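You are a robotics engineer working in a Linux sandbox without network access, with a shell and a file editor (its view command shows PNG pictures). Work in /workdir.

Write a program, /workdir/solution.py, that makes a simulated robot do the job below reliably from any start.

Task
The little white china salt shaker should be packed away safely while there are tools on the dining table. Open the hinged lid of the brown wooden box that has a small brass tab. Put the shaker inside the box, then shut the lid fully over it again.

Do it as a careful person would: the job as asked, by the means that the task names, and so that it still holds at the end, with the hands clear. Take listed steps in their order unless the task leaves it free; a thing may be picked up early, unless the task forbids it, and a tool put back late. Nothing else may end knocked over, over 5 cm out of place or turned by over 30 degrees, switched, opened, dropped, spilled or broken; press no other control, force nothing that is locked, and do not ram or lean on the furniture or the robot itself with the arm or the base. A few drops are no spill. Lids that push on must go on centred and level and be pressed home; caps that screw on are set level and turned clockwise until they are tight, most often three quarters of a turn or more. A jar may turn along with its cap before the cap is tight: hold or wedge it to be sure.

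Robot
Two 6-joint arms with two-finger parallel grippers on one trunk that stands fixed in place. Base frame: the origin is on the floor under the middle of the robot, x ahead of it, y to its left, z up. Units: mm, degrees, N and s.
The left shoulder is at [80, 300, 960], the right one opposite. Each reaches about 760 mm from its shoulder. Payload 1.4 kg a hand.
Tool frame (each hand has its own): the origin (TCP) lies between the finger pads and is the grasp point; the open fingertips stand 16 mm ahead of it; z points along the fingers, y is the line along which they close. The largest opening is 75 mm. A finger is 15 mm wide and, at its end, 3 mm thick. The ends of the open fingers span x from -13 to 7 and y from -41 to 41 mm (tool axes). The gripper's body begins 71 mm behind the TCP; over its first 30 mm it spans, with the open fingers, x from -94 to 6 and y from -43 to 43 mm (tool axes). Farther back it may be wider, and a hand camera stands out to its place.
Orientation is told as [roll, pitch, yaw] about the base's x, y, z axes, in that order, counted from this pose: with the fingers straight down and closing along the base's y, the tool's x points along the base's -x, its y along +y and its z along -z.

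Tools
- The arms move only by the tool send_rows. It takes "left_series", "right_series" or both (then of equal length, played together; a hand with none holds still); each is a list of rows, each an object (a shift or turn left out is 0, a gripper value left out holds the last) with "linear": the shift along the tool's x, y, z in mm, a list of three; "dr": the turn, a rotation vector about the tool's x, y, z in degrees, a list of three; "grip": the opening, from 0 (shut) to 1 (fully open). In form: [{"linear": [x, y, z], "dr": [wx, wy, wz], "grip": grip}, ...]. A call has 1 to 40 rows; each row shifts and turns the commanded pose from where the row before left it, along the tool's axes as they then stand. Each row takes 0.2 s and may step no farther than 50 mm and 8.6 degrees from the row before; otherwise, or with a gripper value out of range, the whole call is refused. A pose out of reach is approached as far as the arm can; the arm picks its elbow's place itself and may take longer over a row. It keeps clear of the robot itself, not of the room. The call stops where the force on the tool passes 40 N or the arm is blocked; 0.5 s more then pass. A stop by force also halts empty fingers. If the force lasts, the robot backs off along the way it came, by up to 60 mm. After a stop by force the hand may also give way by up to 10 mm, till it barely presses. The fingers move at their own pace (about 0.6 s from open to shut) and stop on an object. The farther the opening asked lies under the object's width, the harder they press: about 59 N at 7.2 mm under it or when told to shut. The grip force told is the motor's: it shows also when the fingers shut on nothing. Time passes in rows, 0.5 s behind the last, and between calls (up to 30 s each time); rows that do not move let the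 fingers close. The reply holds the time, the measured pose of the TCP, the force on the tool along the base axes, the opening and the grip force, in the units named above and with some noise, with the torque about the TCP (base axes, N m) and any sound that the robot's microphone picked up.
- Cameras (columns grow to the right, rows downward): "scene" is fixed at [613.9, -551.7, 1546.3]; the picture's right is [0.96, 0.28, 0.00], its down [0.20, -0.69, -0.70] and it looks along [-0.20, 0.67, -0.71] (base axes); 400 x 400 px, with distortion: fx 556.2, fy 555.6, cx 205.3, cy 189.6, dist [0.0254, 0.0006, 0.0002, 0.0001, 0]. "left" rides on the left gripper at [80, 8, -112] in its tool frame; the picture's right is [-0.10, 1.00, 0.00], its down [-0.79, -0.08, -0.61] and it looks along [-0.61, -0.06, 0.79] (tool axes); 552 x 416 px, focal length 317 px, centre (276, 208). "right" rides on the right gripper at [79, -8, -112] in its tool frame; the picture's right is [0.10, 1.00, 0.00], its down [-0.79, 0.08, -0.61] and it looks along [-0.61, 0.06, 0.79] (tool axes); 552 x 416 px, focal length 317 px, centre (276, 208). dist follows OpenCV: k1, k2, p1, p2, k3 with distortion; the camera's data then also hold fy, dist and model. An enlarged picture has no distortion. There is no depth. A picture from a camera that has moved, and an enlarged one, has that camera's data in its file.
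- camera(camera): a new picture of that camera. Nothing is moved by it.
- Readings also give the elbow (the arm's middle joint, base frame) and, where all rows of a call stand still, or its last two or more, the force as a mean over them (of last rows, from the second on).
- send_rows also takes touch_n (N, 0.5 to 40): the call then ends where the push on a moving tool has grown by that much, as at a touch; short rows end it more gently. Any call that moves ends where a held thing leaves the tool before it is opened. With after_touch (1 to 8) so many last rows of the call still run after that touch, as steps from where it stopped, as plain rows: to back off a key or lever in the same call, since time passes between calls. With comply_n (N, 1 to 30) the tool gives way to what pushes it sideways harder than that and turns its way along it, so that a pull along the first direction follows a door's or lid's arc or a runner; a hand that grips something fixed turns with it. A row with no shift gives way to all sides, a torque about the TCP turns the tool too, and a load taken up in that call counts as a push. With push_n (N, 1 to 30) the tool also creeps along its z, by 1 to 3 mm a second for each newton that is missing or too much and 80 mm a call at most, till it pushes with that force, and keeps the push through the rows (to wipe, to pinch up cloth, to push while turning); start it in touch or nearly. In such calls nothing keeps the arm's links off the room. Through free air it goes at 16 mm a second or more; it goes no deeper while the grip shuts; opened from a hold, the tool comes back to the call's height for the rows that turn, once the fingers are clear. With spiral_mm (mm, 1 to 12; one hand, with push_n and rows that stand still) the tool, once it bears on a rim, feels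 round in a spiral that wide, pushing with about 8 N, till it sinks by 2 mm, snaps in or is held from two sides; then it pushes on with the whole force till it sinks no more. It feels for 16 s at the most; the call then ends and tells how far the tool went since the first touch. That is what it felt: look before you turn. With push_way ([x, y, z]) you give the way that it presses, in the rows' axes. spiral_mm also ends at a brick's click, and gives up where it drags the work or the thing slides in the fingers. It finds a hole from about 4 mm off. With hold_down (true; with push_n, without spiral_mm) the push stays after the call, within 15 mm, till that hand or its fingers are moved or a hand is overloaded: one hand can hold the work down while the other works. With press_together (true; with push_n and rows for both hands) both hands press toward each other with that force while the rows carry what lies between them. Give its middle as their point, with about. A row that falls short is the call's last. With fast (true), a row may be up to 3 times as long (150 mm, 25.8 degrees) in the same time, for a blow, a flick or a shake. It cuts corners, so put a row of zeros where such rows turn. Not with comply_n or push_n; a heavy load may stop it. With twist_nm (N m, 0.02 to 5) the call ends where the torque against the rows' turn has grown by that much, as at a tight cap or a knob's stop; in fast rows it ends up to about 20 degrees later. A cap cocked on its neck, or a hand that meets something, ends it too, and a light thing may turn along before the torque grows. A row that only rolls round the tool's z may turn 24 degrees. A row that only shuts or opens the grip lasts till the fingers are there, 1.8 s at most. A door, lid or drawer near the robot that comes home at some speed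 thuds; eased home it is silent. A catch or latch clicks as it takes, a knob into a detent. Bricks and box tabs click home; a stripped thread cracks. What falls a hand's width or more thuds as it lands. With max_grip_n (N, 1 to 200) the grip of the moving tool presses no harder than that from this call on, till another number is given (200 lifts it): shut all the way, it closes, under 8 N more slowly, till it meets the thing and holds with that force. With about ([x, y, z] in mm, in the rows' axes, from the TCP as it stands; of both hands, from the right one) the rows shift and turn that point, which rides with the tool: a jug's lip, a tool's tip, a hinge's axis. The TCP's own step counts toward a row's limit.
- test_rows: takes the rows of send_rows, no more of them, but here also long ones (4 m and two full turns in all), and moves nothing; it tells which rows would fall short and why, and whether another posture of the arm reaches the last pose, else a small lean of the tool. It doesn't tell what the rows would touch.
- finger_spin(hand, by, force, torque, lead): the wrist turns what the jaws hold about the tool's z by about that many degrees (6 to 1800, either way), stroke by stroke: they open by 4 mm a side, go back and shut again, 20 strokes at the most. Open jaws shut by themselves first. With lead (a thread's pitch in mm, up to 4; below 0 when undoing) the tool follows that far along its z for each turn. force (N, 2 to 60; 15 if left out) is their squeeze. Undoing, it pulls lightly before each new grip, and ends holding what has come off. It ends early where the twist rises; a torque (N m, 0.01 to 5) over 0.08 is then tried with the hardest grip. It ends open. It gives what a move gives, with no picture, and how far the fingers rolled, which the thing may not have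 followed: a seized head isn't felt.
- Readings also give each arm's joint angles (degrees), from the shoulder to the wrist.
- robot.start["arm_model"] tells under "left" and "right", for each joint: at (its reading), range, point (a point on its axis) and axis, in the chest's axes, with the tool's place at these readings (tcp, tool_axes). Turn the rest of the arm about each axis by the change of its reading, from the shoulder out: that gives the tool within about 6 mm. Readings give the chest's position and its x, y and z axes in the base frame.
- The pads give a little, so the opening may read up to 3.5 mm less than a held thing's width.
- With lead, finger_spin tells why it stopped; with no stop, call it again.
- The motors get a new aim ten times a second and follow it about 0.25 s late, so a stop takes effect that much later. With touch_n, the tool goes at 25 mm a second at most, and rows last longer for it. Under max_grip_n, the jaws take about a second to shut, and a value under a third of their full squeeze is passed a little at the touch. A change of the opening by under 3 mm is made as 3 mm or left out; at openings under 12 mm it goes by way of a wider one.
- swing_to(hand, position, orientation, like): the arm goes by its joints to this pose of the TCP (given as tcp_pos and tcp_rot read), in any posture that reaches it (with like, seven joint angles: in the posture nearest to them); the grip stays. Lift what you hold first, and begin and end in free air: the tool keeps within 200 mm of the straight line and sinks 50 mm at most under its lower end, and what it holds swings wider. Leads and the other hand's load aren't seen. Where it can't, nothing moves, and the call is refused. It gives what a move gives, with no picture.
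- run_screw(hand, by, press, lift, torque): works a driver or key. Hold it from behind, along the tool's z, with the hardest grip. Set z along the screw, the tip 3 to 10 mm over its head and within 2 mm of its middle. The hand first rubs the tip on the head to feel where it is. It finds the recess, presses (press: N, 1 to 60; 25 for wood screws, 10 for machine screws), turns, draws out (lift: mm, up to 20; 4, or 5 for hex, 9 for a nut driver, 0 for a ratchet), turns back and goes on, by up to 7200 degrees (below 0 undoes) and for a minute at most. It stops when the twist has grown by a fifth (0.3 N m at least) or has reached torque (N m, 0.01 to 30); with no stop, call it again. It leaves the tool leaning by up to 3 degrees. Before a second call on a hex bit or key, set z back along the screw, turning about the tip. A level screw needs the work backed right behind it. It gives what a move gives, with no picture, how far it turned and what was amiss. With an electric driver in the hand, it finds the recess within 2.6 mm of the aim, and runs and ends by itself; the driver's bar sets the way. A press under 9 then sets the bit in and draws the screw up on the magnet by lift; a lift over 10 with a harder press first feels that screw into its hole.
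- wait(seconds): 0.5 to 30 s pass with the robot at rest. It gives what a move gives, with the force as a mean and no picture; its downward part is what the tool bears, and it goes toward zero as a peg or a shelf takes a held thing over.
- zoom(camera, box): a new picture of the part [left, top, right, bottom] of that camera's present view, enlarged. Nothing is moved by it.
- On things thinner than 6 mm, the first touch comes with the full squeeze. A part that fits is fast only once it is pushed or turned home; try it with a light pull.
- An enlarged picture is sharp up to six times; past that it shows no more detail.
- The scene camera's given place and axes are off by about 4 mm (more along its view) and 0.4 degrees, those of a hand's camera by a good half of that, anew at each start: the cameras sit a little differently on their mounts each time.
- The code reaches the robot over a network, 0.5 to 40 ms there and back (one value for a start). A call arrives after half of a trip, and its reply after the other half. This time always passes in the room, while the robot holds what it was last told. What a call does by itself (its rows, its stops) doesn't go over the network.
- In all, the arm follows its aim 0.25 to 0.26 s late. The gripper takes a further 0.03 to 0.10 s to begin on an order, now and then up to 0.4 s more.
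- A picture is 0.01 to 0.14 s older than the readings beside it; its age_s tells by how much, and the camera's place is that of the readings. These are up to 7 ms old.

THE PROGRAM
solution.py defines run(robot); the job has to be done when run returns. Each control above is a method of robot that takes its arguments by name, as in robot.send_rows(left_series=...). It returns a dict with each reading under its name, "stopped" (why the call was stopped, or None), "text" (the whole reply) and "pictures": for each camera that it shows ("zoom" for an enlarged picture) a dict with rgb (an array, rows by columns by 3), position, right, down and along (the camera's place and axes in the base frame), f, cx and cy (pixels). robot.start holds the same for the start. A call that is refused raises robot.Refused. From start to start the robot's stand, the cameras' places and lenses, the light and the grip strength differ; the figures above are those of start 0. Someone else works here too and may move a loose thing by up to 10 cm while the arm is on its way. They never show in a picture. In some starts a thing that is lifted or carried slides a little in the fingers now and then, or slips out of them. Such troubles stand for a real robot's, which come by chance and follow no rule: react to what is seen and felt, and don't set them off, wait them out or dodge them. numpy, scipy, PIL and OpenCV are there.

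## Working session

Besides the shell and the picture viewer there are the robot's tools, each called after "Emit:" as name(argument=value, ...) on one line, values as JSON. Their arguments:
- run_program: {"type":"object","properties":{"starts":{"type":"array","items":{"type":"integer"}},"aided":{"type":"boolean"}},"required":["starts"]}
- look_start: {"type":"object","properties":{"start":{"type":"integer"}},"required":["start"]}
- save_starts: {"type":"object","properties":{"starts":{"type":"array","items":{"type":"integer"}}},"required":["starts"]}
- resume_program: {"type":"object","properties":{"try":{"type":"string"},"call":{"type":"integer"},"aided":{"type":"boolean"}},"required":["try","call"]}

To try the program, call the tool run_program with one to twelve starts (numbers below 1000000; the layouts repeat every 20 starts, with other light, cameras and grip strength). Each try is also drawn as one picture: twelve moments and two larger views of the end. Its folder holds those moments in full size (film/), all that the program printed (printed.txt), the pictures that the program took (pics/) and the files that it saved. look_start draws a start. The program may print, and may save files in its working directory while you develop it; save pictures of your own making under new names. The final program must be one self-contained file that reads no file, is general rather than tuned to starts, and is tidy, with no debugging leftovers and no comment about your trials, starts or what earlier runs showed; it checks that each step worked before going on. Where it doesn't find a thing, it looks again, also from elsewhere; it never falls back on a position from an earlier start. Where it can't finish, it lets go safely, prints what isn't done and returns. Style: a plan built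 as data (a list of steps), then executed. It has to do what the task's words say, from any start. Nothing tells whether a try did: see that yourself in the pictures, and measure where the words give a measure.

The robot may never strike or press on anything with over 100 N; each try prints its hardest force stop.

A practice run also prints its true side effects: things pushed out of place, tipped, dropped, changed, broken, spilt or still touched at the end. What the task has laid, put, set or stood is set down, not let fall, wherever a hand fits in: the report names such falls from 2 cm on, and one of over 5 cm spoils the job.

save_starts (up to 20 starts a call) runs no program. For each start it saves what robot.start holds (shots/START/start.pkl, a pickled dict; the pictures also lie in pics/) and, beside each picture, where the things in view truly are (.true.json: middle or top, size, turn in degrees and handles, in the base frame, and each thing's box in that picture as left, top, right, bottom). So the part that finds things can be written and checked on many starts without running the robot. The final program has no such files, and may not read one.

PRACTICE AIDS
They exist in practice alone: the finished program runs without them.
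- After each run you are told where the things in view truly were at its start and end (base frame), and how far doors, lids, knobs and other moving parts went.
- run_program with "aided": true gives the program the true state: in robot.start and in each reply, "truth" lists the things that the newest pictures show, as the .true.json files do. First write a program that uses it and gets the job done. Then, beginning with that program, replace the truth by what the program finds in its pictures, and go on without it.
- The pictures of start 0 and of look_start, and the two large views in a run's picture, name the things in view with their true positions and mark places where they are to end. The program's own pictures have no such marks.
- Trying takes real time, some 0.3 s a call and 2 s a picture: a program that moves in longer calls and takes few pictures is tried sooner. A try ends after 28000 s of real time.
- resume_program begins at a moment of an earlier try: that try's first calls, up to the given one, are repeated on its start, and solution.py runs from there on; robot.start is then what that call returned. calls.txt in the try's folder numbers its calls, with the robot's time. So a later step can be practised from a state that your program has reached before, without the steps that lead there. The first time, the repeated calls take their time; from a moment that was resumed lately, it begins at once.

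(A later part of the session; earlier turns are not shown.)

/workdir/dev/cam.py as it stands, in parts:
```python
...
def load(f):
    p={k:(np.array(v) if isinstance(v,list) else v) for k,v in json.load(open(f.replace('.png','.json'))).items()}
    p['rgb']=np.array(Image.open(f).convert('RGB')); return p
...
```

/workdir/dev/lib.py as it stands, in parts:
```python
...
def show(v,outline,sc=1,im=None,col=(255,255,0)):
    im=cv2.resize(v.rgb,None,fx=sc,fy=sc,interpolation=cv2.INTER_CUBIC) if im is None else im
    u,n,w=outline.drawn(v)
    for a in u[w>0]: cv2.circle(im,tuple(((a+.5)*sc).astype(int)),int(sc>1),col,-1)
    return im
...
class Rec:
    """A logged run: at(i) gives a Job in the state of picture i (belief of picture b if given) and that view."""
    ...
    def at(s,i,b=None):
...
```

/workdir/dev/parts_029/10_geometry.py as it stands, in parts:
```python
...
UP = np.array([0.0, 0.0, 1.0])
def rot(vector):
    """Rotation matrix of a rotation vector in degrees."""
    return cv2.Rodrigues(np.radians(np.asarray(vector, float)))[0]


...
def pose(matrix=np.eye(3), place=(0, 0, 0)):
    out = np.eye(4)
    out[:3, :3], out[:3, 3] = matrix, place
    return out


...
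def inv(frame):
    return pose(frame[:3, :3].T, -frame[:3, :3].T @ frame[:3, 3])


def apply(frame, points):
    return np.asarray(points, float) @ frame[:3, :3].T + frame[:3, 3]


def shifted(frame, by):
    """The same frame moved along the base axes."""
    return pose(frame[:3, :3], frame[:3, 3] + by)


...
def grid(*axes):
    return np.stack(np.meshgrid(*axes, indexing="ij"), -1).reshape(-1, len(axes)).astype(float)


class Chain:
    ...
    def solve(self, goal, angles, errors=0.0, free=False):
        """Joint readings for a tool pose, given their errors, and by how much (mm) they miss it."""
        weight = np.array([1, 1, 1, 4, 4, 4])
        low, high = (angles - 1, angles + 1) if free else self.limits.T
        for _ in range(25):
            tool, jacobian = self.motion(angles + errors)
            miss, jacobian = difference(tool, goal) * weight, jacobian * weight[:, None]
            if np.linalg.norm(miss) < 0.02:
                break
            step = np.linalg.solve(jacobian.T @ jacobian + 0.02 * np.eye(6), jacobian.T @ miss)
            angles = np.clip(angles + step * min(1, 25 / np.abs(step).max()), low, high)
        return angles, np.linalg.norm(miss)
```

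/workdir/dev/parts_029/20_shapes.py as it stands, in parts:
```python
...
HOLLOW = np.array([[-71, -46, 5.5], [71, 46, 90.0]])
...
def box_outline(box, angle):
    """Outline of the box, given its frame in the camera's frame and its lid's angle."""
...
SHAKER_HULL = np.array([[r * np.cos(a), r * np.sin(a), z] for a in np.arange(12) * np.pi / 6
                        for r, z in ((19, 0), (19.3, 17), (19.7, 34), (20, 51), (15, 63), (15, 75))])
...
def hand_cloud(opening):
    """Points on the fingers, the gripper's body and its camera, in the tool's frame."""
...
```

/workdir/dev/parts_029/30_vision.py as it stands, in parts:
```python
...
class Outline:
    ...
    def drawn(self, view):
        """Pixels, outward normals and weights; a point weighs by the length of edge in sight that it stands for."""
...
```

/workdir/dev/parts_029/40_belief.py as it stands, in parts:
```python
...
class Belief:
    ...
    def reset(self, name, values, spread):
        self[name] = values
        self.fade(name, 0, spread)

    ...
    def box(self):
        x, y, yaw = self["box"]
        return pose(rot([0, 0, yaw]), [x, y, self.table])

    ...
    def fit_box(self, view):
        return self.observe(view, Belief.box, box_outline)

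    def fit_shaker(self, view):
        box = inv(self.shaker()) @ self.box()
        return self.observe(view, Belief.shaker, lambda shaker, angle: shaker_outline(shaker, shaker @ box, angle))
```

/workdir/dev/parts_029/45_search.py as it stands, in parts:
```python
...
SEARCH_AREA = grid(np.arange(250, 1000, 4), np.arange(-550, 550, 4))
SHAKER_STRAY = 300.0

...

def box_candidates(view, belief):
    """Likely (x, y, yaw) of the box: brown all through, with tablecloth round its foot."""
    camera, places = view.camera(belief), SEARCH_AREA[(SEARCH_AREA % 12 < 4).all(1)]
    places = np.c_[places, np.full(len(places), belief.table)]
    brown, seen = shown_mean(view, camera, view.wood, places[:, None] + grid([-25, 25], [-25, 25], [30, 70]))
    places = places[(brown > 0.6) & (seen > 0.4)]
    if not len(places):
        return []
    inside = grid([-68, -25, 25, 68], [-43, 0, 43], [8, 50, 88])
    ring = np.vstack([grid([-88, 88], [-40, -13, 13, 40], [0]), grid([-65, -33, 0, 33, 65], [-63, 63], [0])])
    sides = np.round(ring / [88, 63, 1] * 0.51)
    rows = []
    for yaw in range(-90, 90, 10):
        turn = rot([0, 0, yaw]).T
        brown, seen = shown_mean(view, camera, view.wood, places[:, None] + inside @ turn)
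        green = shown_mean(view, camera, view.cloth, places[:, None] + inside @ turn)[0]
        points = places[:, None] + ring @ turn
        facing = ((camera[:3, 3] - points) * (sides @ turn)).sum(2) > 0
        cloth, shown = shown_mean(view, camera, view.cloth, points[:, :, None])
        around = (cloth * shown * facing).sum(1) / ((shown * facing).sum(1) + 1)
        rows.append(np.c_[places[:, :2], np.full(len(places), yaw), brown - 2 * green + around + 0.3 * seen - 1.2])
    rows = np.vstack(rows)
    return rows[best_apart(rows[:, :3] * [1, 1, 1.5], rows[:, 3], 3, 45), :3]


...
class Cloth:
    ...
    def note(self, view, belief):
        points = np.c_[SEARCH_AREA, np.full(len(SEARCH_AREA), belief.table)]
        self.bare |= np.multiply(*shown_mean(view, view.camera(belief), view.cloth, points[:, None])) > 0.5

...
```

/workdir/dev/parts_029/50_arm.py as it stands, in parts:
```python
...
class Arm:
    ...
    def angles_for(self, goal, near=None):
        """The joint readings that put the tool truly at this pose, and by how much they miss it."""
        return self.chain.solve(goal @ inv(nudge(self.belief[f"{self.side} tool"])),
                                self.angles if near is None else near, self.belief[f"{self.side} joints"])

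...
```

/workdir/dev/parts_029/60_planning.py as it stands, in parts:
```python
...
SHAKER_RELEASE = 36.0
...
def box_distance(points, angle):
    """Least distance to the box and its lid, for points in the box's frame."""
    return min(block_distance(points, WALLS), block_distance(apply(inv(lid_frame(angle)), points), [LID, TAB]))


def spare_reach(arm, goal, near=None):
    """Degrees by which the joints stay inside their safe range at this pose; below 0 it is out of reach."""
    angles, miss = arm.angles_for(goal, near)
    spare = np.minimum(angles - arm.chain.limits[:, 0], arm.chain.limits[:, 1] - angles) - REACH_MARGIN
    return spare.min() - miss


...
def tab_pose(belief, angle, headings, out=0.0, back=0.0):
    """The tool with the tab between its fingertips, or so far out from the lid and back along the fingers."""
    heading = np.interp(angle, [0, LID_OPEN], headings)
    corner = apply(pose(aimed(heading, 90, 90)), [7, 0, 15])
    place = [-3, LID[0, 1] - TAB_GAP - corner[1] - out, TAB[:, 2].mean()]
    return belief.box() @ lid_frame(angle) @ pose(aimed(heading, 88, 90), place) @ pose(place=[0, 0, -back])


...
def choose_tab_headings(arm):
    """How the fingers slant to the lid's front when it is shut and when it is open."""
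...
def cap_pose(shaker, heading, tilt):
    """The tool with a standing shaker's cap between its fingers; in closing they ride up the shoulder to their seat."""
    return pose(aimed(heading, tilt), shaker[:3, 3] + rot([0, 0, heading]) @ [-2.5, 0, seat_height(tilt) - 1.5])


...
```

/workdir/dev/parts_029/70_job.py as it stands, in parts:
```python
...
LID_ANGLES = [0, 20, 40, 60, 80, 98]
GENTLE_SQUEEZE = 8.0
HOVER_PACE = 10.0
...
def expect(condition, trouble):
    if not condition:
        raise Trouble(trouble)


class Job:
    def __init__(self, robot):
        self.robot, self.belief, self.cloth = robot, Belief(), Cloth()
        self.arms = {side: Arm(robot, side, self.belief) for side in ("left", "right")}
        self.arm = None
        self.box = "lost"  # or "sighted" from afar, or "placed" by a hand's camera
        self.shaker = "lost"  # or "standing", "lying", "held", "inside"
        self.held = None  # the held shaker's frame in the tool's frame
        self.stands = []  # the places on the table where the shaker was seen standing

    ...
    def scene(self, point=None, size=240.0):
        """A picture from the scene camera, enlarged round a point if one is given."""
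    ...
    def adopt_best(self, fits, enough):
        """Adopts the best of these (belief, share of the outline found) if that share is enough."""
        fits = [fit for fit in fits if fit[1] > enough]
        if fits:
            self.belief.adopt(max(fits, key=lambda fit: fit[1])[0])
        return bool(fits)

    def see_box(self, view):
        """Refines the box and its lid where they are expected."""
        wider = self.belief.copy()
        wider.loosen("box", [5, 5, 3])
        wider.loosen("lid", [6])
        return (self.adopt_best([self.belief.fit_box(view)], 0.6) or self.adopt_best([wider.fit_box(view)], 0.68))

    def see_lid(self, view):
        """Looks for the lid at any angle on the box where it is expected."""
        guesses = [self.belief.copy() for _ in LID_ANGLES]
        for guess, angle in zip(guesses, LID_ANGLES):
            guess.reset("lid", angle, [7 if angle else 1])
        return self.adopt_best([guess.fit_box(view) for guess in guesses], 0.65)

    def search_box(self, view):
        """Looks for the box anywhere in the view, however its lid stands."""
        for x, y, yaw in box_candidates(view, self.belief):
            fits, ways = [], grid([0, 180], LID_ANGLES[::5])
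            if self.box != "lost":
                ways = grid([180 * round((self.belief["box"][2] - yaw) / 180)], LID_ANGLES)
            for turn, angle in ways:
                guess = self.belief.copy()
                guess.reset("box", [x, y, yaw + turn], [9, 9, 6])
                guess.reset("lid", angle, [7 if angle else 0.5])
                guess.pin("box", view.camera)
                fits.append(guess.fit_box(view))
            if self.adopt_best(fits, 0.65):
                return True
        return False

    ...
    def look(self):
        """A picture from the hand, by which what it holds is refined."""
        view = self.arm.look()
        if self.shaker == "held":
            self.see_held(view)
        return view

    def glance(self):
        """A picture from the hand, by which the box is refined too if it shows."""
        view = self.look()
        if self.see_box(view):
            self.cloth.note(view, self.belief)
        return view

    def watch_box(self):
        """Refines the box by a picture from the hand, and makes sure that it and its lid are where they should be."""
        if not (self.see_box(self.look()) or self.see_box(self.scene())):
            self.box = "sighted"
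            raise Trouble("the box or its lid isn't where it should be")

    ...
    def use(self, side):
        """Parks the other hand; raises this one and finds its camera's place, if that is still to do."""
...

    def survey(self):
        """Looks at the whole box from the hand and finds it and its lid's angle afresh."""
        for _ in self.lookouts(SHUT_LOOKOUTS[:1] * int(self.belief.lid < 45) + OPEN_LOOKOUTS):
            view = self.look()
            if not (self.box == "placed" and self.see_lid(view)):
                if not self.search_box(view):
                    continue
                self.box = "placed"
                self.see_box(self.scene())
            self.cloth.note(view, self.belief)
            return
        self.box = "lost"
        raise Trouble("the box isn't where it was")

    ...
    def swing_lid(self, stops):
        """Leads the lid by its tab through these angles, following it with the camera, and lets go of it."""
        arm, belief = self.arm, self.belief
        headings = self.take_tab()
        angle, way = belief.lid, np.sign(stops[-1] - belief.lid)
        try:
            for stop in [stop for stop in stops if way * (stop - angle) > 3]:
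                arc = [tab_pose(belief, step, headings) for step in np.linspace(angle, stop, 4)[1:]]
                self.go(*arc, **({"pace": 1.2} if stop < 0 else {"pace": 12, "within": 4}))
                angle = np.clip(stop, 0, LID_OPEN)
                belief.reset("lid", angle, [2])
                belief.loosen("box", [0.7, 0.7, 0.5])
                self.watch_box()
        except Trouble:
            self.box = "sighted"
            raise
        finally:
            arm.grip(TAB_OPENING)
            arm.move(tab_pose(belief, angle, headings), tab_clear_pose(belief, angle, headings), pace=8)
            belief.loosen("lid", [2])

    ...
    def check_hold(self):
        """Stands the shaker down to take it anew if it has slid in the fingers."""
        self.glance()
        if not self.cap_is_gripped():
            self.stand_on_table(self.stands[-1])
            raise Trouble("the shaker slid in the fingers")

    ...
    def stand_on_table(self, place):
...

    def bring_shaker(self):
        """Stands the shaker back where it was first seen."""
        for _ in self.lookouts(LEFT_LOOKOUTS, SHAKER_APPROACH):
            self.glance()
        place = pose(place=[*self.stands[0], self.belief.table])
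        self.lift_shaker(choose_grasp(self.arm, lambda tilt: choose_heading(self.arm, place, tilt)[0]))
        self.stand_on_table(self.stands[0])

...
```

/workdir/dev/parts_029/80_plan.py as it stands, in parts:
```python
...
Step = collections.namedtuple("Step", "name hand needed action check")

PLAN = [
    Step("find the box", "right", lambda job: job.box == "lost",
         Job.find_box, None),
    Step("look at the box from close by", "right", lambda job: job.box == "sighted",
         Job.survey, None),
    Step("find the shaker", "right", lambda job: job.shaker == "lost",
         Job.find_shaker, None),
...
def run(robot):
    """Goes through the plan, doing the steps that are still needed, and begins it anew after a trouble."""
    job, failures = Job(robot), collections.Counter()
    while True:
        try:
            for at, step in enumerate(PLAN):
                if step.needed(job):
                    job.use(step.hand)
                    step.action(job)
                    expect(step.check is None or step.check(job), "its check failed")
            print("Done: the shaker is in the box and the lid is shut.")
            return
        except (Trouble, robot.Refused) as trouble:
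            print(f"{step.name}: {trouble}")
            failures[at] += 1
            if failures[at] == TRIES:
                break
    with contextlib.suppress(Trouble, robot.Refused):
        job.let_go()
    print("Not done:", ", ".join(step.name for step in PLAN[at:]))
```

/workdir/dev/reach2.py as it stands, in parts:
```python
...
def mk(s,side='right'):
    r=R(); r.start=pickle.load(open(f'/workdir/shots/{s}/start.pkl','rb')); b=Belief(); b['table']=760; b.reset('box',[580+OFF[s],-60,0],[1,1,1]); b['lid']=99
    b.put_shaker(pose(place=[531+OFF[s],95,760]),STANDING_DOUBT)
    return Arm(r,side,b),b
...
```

View /workdir/dev/m.png

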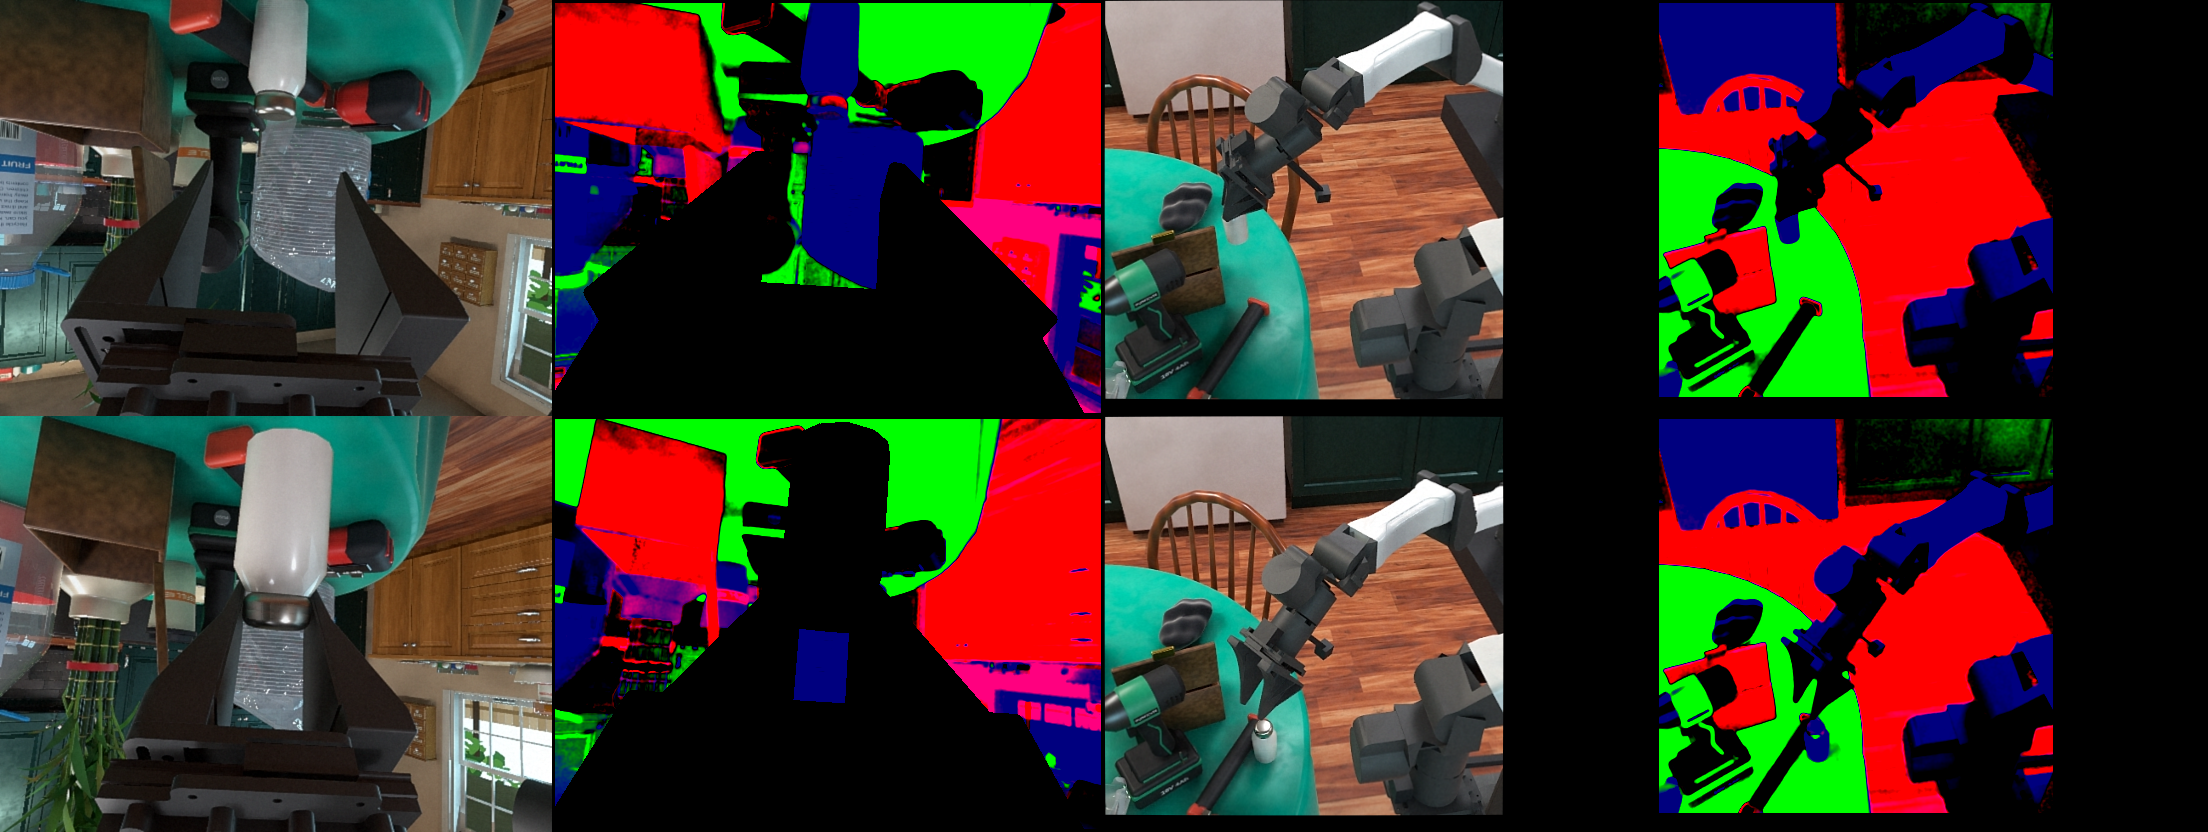

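```bash
cd /workdir; cat > dev/shares.py <<'E'
# shares.py RUNPREFIX : first see_box share / size per picture, by step
import glob,re,sys,collections,numpy as np
st=collections.defaultdict(list)
for d in sorted(sum((glob.glob('/workdir/runs/'+p+'*') for p in sys.argv[1:]),[])):
    step=None;k=0;prev=None;last=None
    for l in open(d+'/trace.txt'):
        if l.startswith('=='):
            n=l[3:].rsplit(' ',1)[0]; step=(last or '')+' check' if n=='check' else n; last=n; k=0; prev=None
        m=re.match(r'\s+fit\d+ (see_box|search_box|see_lid) sh (\S+) n(\d+)',l)
        if m and m[1]=='see_box':
            if prev!='see_box': st[step,k].append((float(m[2]),int(m[3]),d[-2:])); k+=1
        elif m and float(m[2])>0.6: st[step,m[1]].append((float(m[2]),int(m[3]),d[-2:]))
        prev=m[1] if m else None
for key,v in st.items():
    s=np.array([x[0] for x in v]); n=np.array([x[1] for x in v]); lo=sorted(v)[:2]
    print(f'{key[0][:22]:22}{key[1]!s:>10} N{len(v):3} sh {np.nanmin(s):.2f} {np.nanmedian(s):.2f} n {n.min()} {np.median(n):.0f}',[x for x in lo if x[0]<0.7])
E
python3 dev/shares.py 027 028 2>/dev/null
```

```text
find the box          search_box N 40 sh 0.61 0.82 n 41 93 [(0.61, 70, '53'), (0.61, 132, '46')]
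look at the box from csearch_box N 38 sh 0.61 0.94 n 121 150 [(0.61, 216, '43'), (0.61, 232, '45')]
look at the box from c         0 N 13 sh 0.73 0.95 n 61 93 []
open the lid                   0 N 13 sh 0.90 0.97 n 106 107 []
open the lid                   1 N 13 sh 0.78 0.86 n 84 91 []
open the lid                   2 N 13 sh 0.89 0.94 n 82 93 []
open the lid                   3 N 13 sh 0.79 0.96 n 60 76 []
open the lid                   4 N 13 sh 0.84 0.99 n 59 65 []
open the lid                   5 N 13 sh 0.83 0.89 n 151 155 []
open the lid                   6 N 13 sh 0.87 0.89 n 129 138 []
open the lid                   7 N 13 sh 0.87 0.91 n 107 114 []
open the lid                   8 N 13 sh 0.92 0.98 n 62 69 []
open the lid                   9 N 13 sh 0.82 0.98 n 62 70 []
open the lid                  10 N 13 sh 0.96 0.99 n 62 67 []
open the lid                  11 N 13 sh 0.88 0.99 n 62 67 []
open the lid check       see_lid N 77 sh 0.61 0.72 n 159 259 [(0.61, 162, '43'), (0.62, 163, '43')]
pick up the shaker             0 N 18 sh 0.75 0.85 n 116 148 []
pick up the shaker             1 N 18 sh 0.71 0.78 n 49 134 []
pick up the shaker             2 N 16 sh 0.60 0.72 n 0 88 [(0.6, 80, '51'), (0.63, 86, '43')]
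pick up the shaker             3 N 16 sh 0.67 0.72 n 0 72 [(0.67, 82, '46'), (0.68, 74, '43')]
pick up the shaker             4 N 16 sh 0.63 0.68 n 0 67 [(0.63, 74, '43'), (0.64, 68, '45')]
pick up the shaker             5 N 16 sh 0.38 0.67 n 0 74 [(0.38, 74, '45'), (0.41, 74, '41')]
pick up the shaker             6 N 14 sh 0.61 0.72 n 0 97 [(0.61, 86, '47'), (0.62, 81, '53')]
stand the shaker in th         0 N 13 sh 0.81 0.87 n 167 176 []
stand the shaker in th         1 N 13 sh 0.69 0.78 n 198 260 [(0.69, 247, '51')]
stand the shaker in th         2 N 13 sh 0.74 0.85 n 223 243 []
stand the shaker in th         3 N 13 sh 0.76 0.86 n 131 210 []
stand the shaker in th         0 N 13 sh 0.78 0.84 n 264 270 []
shut the lid                   0 N 13 sh 0.88 0.94 n 67 71 []
shut the lid                   1 N 13 sh 0.94 0.95 n 82 84 []
shut the lid                   2 N 13 sh 0.90 1.00 n 79 84 []
shut the lid                   3 N 13 sh 0.86 0.92 n 86 104 []
shut the lid                   4 N 13 sh 0.82 0.95 n 68 97 []
shut the lid                   5 N 13 sh 0.89 0.93 n 98 114 []
shut the lid                   6 N 13 sh 0.85 0.88 n 118 123 []
shut the lid                   7 N 13 sh 0.84 0.89 n 135 149 []
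shut the lid                   8 N 13 sh 0.85 0.88 n 157 163 []
shut the lid                   9 N 13 sh 0.78 1.00 n 58 62 []
shut the lid                  10 N 13 sh 0.75 0.98 n 60 78 []
shut the lid check       see_lid N 46 sh 0.61 0.97 n 152 159 [(0.61, 227, '40'), (0.61, 231, '43')]
find the shaker                0 N  2 sh 0.87 0.88 n 170 234 []
find the shaker                1 N  1 sh 0.87 0.87 n 251 251 []
find the shaker                2 N  1 sh 0.87 0.87 n 284 284 []
carry the shaker to th         0 N  1 sh 0.82 0.82 n 246 246 []
stand the shaker in th         4 N  1 sh 0.83 0.83 n 228 228 []
```

```bash
cd /workdir; cat > dev/shares2.py <<'E'
import glob,pickle,sys,collections,numpy as np
for tagw in ('see_lid','search_box'):
  st=collections.defaultdict(list)
  for d in sorted(sum((glob.glob('/workdir/runs/'+p+'*') for p in sys.argv[1:]),[])):
    log,fits=pickle.load(open(d+'/log.pkl','rb')); by=collections.defaultdict(list)
    for k,(tag,i,u,sh,n,*_) in enumerate(fits):
        if tag==tagw and sh==sh: by[i].append((round(float(sh),2),int(n),k))
    for i,v in by.items(): st[list(log[i][2]['pictures'])[0]].append((*max(v),d[14:17]+'/'+d.split('start')[1]))
  for c,v in st.items(): print(tagw,c,len(v),np.median([x[0] for x in v]),sorted(v)[:9])
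E
python3 dev/shares2.py 016 018 027 028 029 030; grep -n "see_box" runs/029_start4/trace.txt | sed -n '14,40p' | cut -c1-45 | tr -s ' ' | tr '\n' ';'
```

```text
see_lid right 54 0.92 [(0.77, 265, 30, '016/21'), (0.8, 268, 43, '027/51'), (0.81, 260, 42, '027/53'), (0.81, 269, 22, '016/24'), (0.82, 256, 36, '016/11'), (0.83, 262, 36, '027/49'), (0.83, 263, 32, '027/48'), (0.83, 265, 30, '027/43'), (0.83, 269, 29, '016/27')]
search_box scene 29 0.96 [(0.3, 149, 8, '027/46'), (0.31, 51, 6, '016/11'), (0.32, 65, 11, '027/42'), (0.37, 70, 11, '027/45'), (0.39, 49, 11, '018/29'), (0.4, 102, 8, '027/44'), (0.43, 89, 8, '018/33'), (0.61, 69, 1, '027/53'), (0.88, 97, 1, '027/43')]
search_box right 33 0.97 [(0.34, 64, 90, '030/31'), (0.61, 228, 105, '030/31'), (0.73, 38, 116, '030/31'), (0.87, 277, 149, '030/31'), (0.89, 113, 7, '016/11'), (0.9, 41, 13, '027/53'), (0.93, 93, 13, '027/45'), (0.94, 111, 13, '027/46'), (0.94, 142, 11, '027/51')]
65: fit36 see_box sh 0.90 n133 s1 d [0.8 1.3;68: fit38 see_box sh 0.82 n131 s2 d [-1.2 -1;79: fit42 see_box sh 0.91 n185 s2 d [ 4.8 ;81: fit43 see_box sh 0.90 n210 s5 d [ 3.8 2;84: fit44 see_box sh 0.84 n144 s2 d [-0.4 -2;87: fit46 see_box sh 0.82 n125 s2 d [ 2. -0;90: fit48 see_box sh 0.75 n123 s2 d [-1.2 -1;93: fit50 see_box sh 0.74 n122 s1 d [ 0.7 -0;96: fit52 see_box sh 0.64 n121 s0 d [ 0.3 -0;102: fit55 see_box sh 0.72 n108 s0 d [ 0.1 -;106: fit57 see_box sh 0.66 n123 s0 d [ 0.5 -;111: fit59 see_box sh 0.82 n88 s1 d [ 0.6 -0;115: fit61 see_box sh 0.85 n79 s0 d [ 0.4 -0;121: fit62 see_box sh 0.94 n212 s2 d [ 0.2 ;127: fit64 see_box sh 0.87 n135 s1 d [-0.3 ;132: fit68 see_box sh 0.75 n94 s5 d [-0. -1;135: fit70 see_box sh 0.84 n17 s1 d [ 0.3 -0;138: fit72 see_box sh nan n0 s0 d [0. 0. 0. ;139: fit73 see_box sh nan n0 s0 d [0. 0. 0. ;142: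 fit75 see_box sh nan n0 s0 d [0. 0. 0. ;143: fit76 see_box sh nan n0 s0 d [0. 0. 0. ;149: fit79 see_box sh nan n0 s0 d [0. 0. 0. ;150: fit80 see_box sh nan n0 s0 d [0. 0. 0. ;154: fit82 see_box sh nan n0 s0 d [0. 0. 0. ;155: fit83 see_box sh nan n0 s0 d [0. 0. 0. ;162: fit85 see_box sh 0.85 n192 s1 d [ 0.2 -;168: fit87 see_box sh 0.84 n178 s1 d [-0.8 -;
```

```bash
cd /workdir; cat > dev/room5.py <<'E'
exec(open('/workdir/dev/reach2.py').read().split("if __name__")[0])
a,b=mk(1)
def sd(held,z):
    cloud = np.vstack([apply(inv(held), hand_cloud(SHAKER_RELEASE)), SHAKER_HULL[SHAKER_HULL[:, 2] > 30]])
    options=[]
    for heading, x, y in grid(np.arange(-10, 41, 5), np.arange(-45, 46, 7.5), np.arange(-8, 17, 4)):
        spot = pose(rot([0, 0, heading]), [x, y, HOLLOW[0, 2]+z]); options.append((heading,x,y,box_distance(apply(spot, cloud), 99), spot))
    return sorted(options,key=lambda o:-o[3])
O={(t,z):sd(inv(cap_pose(np.eye(4),0,t)),z) for t in (55,60,65,70,75) for z in (0,7,14)}
print({k:round(v[0][3],1) for k,v in O.items()})
for bx,by,yaw in [(700,-60,0),(720,-60,0),(740,-60,0),(760,-60,0),(780,-60,0),(740,-20,13),(773,-21,13),(773,-21,-15),(760,-100,0)]:
    b.reset('box',[bx,by,yaw],[1,1,1]); out=[]
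    for (t,z),opts in O.items():
        held=inv(cap_pose(np.eye(4),0,t))
        for h,x,y,room,spot in opts:
            if room<2: break
            g=b.box()@spot@inv(held)
            if spare_reach(a,g)>0 and spare_reach(a,shifted(g,100*UP))>-6: out.append(f't{t}z{z}:{room:.0f}'); break
    hs=choose_tab_headings(a)
    print((bx,by,yaw),' '.join(out),'| tab',hs,[round(spare_reach(a,tab_pose(b,an,hs))) for an in (0,50,100)])
E
python3 dev/room5.py
```

```text
{(55, 0): np.float64(4.9), (55, 7): np.float64(8.9), (55, 14): np.float64(12.2), (60, 0): np.float64(3.8), (60, 7): np.float64(7.3), (60, 14): np.float64(11.5), (65, 0): np.float64(1.4), (65, 7): np.float64(5.2), (65, 14): np.float64(9.1), (70, 0): np.float64(-0.0), (70, 7): np.float64(2.1), (70, 14): np.float64(6.6), (75, 0): np.float64(-0.7), (75, 7): np.float64(-0.4), (75, 14): np.float64(2.6)}
(700, -60, 0) t55z0:5 t55z7:9 t55z14:12 t60z0:4 t60z7:7 t60z14:11 t65z7:5 t65z14:9 t70z7:2 t70z14:7 t75z14:3 | tab [20, 11] [23, 51, 13]
(720, -60, 0) t55z0:4 t55z7:9 t55z14:11 t60z0:4 t60z7:7 t60z14:11 t65z7:5 t65z14:9 t70z7:2 t70z14:7 t75z14:3 | tab [20, 5] [24, 46, 10]
(740, -60, 0) t55z14:3 t60z7:5 t60z14:9 t65z7:5 t65z14:9 t70z7:2 t70z14:7 t75z14:3 | tab [20, 11] [24, 35, -47]
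(760, -60, 0) t65z14:6 t70z14:5 t75z14:2 | tab [20, 5] [24, 26, -49]
(780, -60, 0)  | tab [20, 5] [16, 13, -54]
(740, -20, 13) t60z14:6 t65z7:4 t65z14:7 t70z14:6 t75z14:3 | tab [20, 5] [14, 25, 5]
(773, -21, 13)  | tab [5, 8] [4, 8, -53]
(773, -21, -15)  | tab [20, 5] [24, 2, -311]
(760, -100, 0) t60z7:3 t60z14:9 t65z7:4 t65z14:8 t70z7:2 t70z14:7 t75z14:3 | tab [20, 11] [25, 30, -29]
```

```bash
cd /workdir; cat > dev/t2.py <<'E'
exec(open('/workdir/dev/reach2.py').read().split("if __name__")[0])
a,b=mk(1); print(a.chain.limits.T)
for bx,by,yaw in [(680,-60,0),(740,-60,0),(773,-21,13),(773,-21,-15),(780,-60,0)]:
    b.reset('box',[bx,by,yaw],[1,1,1])
    for hs in ([20,20],[20,5]):
        q=a.angles; out=[]
        for an in range(0,101,10):
            q,m=a.angles_for(tab_pose(b,an,hs),q)
        print((bx,by,yaw),hs,q,round(m,1),a.angles_for(tab_pose(b,100,hs)))
E
python3 dev/t2.py
```

```text
[[-147.  -87.   22.  -87.    3. -117.]
 [ 172.  117.  174.   87.  177.  117.]]
(680, -60, 0) [20, 20] [ 34.7  66.2  29.8  18.7 127.7   4.4] 0.0 (array([ 34.7,  66.2,  29.8,  18.7, 127.7,   4.4]), np.float64(0.005883905307995572))
(680, -60, 0) [20, 5] [ 35.3  57.   62.7 -23.9 128.   -6.6] 0.0 (array([ 35.3,  57. ,  62.7, -23.9, 128. ,  -6.6]), np.float64(0.0041924982449874065))
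(740, -60, 0) [20, 20] [ 31.5  81.5  22.   38.8 124.6   2.6] 267.7 (array([ 31.5,  84.2,  22. ,  40.7, 124.6,   2.5]), np.float64(254.78484743482568))
(740, -60, 0) [20, 5] [ 32.   78.1  22.   -3.4 124.7  -7. ] 83.8 (array([ 32. ,  78.1,  22. ,  -3.4, 124.7,  -7. ]), np.float64(83.79375313699965))
(773, -21, 13) [20, 20] [ 31.1  66.7  22.   27.1 112.3  -2.8] 362.2 (array([ 31.1,  80.4,  22. ,  36.8, 112.2,  -3.1]), np.float64(85.30053721968127))
(773, -21, 13) [20, 5] [ 31.1  65.6  45.7 -14.4 111.   -8.2] 237.1 (array([ 31.1,  65.6,  45.6, -14.4, 111. ,  -8.2]), np.float64(236.7544552037912))
(773, -21, -15) [20, 20] [ 33.8 100.8  22.   87.  139.   11.2] 618.0 (array([ 33.9, 100.9,  22. ,  87. , 139.8,  10. ]), np.float64(619.0704058690155))
(773, -21, -15) [20, 5] [ 34.8  98.6  22.   32.  141.8  -4.9] 366.4 (array([ 34.8,  98.4,  22. ,  31.8, 141.8,  -4.9]), np.float64(303.0230343857687))
(780, -60, 0) [20, 20] [ 29.7  89.3  22.   57.3 122.8   1.4] 368.7 (array([ 29.7,  89.7,  22. ,  57.6, 122.8,   1.4]), np.float64(333.8689039743977))
(780, -60, 0) [20, 5] [ 30.1  80.4  22.    0.4 122.8  -7.1] 88.1 (array([ 30.1,  88. ,  22. ,   8.5, 122.6,  -7.2]), np.float64(45.63282722638173))
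```

```bash
cd /workdir; python3 - <<'E'
import re
def sub(f,a,b,c=1):
    s=open(f).read(); assert s.count(a)>=1,(f,a); open(f,'w').write(s.replace(a,b) if c==0 else s.replace(a,b,c))
sub('parts/10_geometry.py',"""            step = np.linalg.solve(jacobian.T @ jacobian + 0.02 * np.eye(6), jacobian.T @ miss)
""","""            for _ in range(2):  # the second time without the joints that are at their limits
                step = np.linalg.solve(jacobian.T @ jacobian + 0.02 * np.eye(6), jacobian.T @ miss)
                jacobian = jacobian * (np.where(step > 0, high - angles, angles - low) > 0)
""")
sub('parts/40_belief.py',"""    def fit_shaker(self, view):""","""    def box_in_sight(self, view):
        \"\"\"How much of the box's outline a view should show.\"\"\"
        return box_outline(inv(view.camera(self)) @ self.box(), self.lid).drawn(view)[2].sum()

    def fit_shaker(self, view):""")
sub('parts/45_search.py','SHAKER_STRAY = 300.0','BOX_STRAY = 135.0\nSHAKER_STRAY = 300.0')
sub('parts/45_search.py',"""def box_candidates(view, belief):
    \"\"\"Likely (x, y, yaw) of the box: brown all through, with tablecloth round its foot.\"\"\"
    camera, places = view.camera(belief), SEARCH_AREA[(SEARCH_AREA % 12 < 4).all(1)]
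""","""def box_candidates(view, belief, near):
    \"\"\"Likely (x, y, yaw) of the box, near its last place if asked: brown all through, with tablecloth round its foot.\"\"\"
    camera, places, yaws = view.camera(belief), SEARCH_AREA[(SEARCH_AREA % 12 < 4).all(1)], np.arange(-90, 90, 10)
    if near:
        places = places[np.linalg.norm(places - belief["box"][:2], axis=1) < BOX_STRAY]
        yaws = belief["box"][2] + np.arange(-40, 41, 8)
""")
sub('parts/45_search.py',"for yaw in range(-90, 90, 10):","for yaw in yaws:")
J='parts/70_job.py'
sub(J,"""        self.box = "lost"  # or "sighted" from afar, or "placed" by a hand's camera""",
"""        self.box = "lost"  # or "sighted" from afar, "placed" by a hand's camera, "moved" from there""")
sub(J,"self.adopt_best([wider.fit_box(view)], 0.68))","self.adopt_best([wider.fit_box(view)], 0.73))")
sub(J,"return self.adopt_best([guess.fit_box(view) for guess in guesses], 0.65)","return self.adopt_best([guess.fit_box(view) for guess in guesses], 0.7)")
sub(J,"""    def search_box(self, view):
        \"\"\"Looks for the box anywhere in the view, however its lid stands.\"\"\"
        for x, y, yaw in box_candidates(view, self.belief):
            fits, ways = [], grid([0, 180], LID_ANGLES[::5])
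            if self.box != "lost":
                ways = grid([180 * round((self.belief["box"][2] - yaw) / 180)], LID_ANGLES)
            for turn, angle in ways:
""","""    def search_box(self, view, least_in_sight=0):
        \"\"\"Looks for the box all over the view, however its lid stands.\"\"\"
        near = self.box != "lost"
        for x, y, yaw in box_candidates(view, self.belief, near):
            fits = []
            for turn, angle in grid([0], LID_ANGLES) if near else grid([0, 180], LID_ANGLES[::5]):
""")
sub(J,"""            if self.adopt_best(fits, 0.65):
                return True
        return False""","""            if self.adopt_best([fit for fit in fits if fit[0].box_in_sight(view) > least_in_sight], 0.72):
                return True
        return False""")
sub(J,"""        \"\"\"A picture from the hand, by which the box is refined too if it shows.\"\"\"
        view = self.look()
        if self.see_box(view):
            self.cloth.note(view, self.belief)
        return view

    def watch_box(self):
        \"\"\"Refines the box by a picture from the hand, and makes sure that it and its lid are where they should be.\"\"\"
        if not (self.see_box(self.look()) or self.see_box(self.scene())):
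            self.box = "sighted"
""","""        \"\"\"A picture from the hand, by which the box is refined too; where it should show plainly, it has to.\"\"\"
        view = self.look()
        fit = self.belief.fit_box(view)
        if self.adopt_best([fit], 0.62):
            self.cloth.note(view, self.belief)
        elif fit[1] < 0.55 and self.box == "placed" and self.belief.box_in_sight(view) > PLAIN_SIGHT:
            self.watch_box(view)
        return view

    def watch_box(self, view=None):
        \"\"\"Refines the box by a picture from the hand, and makes sure that it and its lid are where they should be.\"\"\"
        if not (self.see_box(view or self.look()) or self.see_box(self.scene())):
            self.box = "moved"
""")
sub(J,"GENTLE_SQUEEZE = 8.0","PLAIN_SIGHT = 105\nGENTLE_SQUEEZE = 8.0")
sub(J,"""    def survey(self):""","""    def trace_box(self):
        \"\"\"Looks for the box from where the hand is, so that the hand can find its way round it.\"\"\"
        if not self.search_box(self.look(), PLAIN_SIGHT):
            self.search_box(self.scene())
        self.box = "sighted"

    def survey(self):""")
sub(J,"if not self.search_box(view):\n                    continue","if not self.search_box(view, PLAIN_SIGHT):\n                    continue")
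sub(J,"""        except Trouble:
            self.box = "sighted"
""","""        except Trouble:
            self.box = "moved"
""")
sub(J,"self.stand_on_table(self.stands[-1])","self.stand_aside()",0)
sub(J,"""    def bring_shaker(self):""","""    def stand_aside(self):
        \"\"\"Stands the shaker on the latest of its former places that the box has left free.\"\"\"
        frames = [pose(place=[*place, self.belief.table]) for place in self.stands]
        free = [frame for frame in frames if box_distance(apply(inv(self.belief.box()) @ frame, SHAKER_HULL), 0) > 4]
        expect(free, "no room to stand the shaker on the table")
        self.stand_on_table(free[-1][:2, 3])

    def bring_shaker(self):""")
P='parts/80_plan.py'
sub(P,"""PLAN = [
""","""PLAN = [
    Step("see where the box has got to", None, lambda job: job.box == "moved",
         Job.trace_box, None),
    Step("stand the shaker aside", None, lambda job: job.shaker == "held" and job.box != "placed",
         Job.stand_aside, None),
""")
sub(P,"                    job.use(step.hand)\n","                    job.use(step.hand or job.arm.side)\n")
E
cat > dev/t1.py <<'E'
exec(open('/workdir/dev/lib.py').read())
import time
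r=Rec('030')
for i in (47,49,66,86,88,89,91,93,95,96,110):
    j,v=r.at(i,47); j.box='moved'; t=time.time(); sh=[]
    ab=j.adopt_best
    def spy(f,e): sh.append(round(max([x[1] for x in f if x[1]==x[1]]+[0]),2)); return ab(f,e)
    j.adopt_best=spy
    c=box_candidates(v,j.belief,True); sc=list(r.log[i][2]['pictures'])[0]=='scene'
    print(i,sc,np.array(c).astype(int).tolist(),j.search_box(v,0 if sc else 105),sh,j.belief['box'],round(j.belief.lid),f'{time.time()-t:.0f}s')
E
python3 dev/t1.py; python3 dev/t2.py | cut -c1-100 | tail -8
```

```text
47 False [[710, -46, 7], [770, -34, 7], [722, -58, 39]] True [np.float64(0.49), np.float64(0.84)] [765.6 -28.7  12.3] 99 3s
49 False [[746, -46, 7], [686, -58, 15], [758, -58, -40]] True [np.float64(0.8)] [765.6 -29.8  12.1] 82 2s
66 False [[722, -46, 7], [674, -46, 7], [782, -34, 7]] False [np.float64(0.61), np.float64(0.52), np.float64(0.69)] [670.7 -67.1  -0.3] 99 5s
86 False [] False [] [670.7 -67.1  -0.3] 99 0s
88 False [] False [] [670.7 -67.1  -0.3] 99 0s
89 True [] False [] [670.7 -67.1  -0.3] 99 0s
91 False [] False [] [670.7 -67.1  -0.3] 99 0s
93 False [[770, -22, 15], [686, -58, 31], [770, -46, -16]] True [np.float64(0.94)] [765.1 -25.6  12.5] 98 2s
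95 False [[770, -22, 23], [770, -22, -8], [722, -34, 23]] False [0, 0, 0] [670.7 -67.1  -0.3] 99 4s
96 True [] False [] [670.7 -67.1  -0.3] 99 0s
110 True [] False [] [670.7 -67.1  -0.3] 99 0s
(740, -60, 0) [20, 20] [ 31.2  72.9  22.   13.  122.4   0.1] 33.7 (array([ 31.2,  72.9,  22. ,  13. 
(740, -60, 0) [20, 5] [ 31.9  77.9  22.   -4.7 124.3  -7.2] 3.6 (array([ 31.9,  77.9,  22. ,  -4.7, 
(773, -21, 13) [20, 20] [ 30.7  74.2  22.    8.2 109.8  -5. ] 46.5 (array([ 30.7,  74.2,  22. ,   8.
(773, -21, 13) [20, 5] [ 30.8  78.7  22.   -7.4 109.5  -8.8] 17.9 (array([ 30.8,  78.7,  22. ,  -7.4
(773, -21, -15) [20, 20] [ 33.   76.4  22.    4.  131.2   2.5] 104.7 (array([ 33. ,  76.4,  22. ,   
(773, -21, -15) [20, 5] [ 33.6  80.5  22.  -12.2 132.4  -7.4] 81.7 (array([ 33.6,  80.5,  22. , -12.
(780, -60, 0) [20, 20] [ 29.1  74.8  22.    7.3 118.8  -2. ] 60.7 (array([ 29.1,  74.8,  22. ,   7.3
(780, -60, 0) [20, 5] [ 29.5  79.3  22.   -8.8 119.5  -8.2] 33.5 (array([ 29.5,  79.3,  22. ,  -8.8,
```

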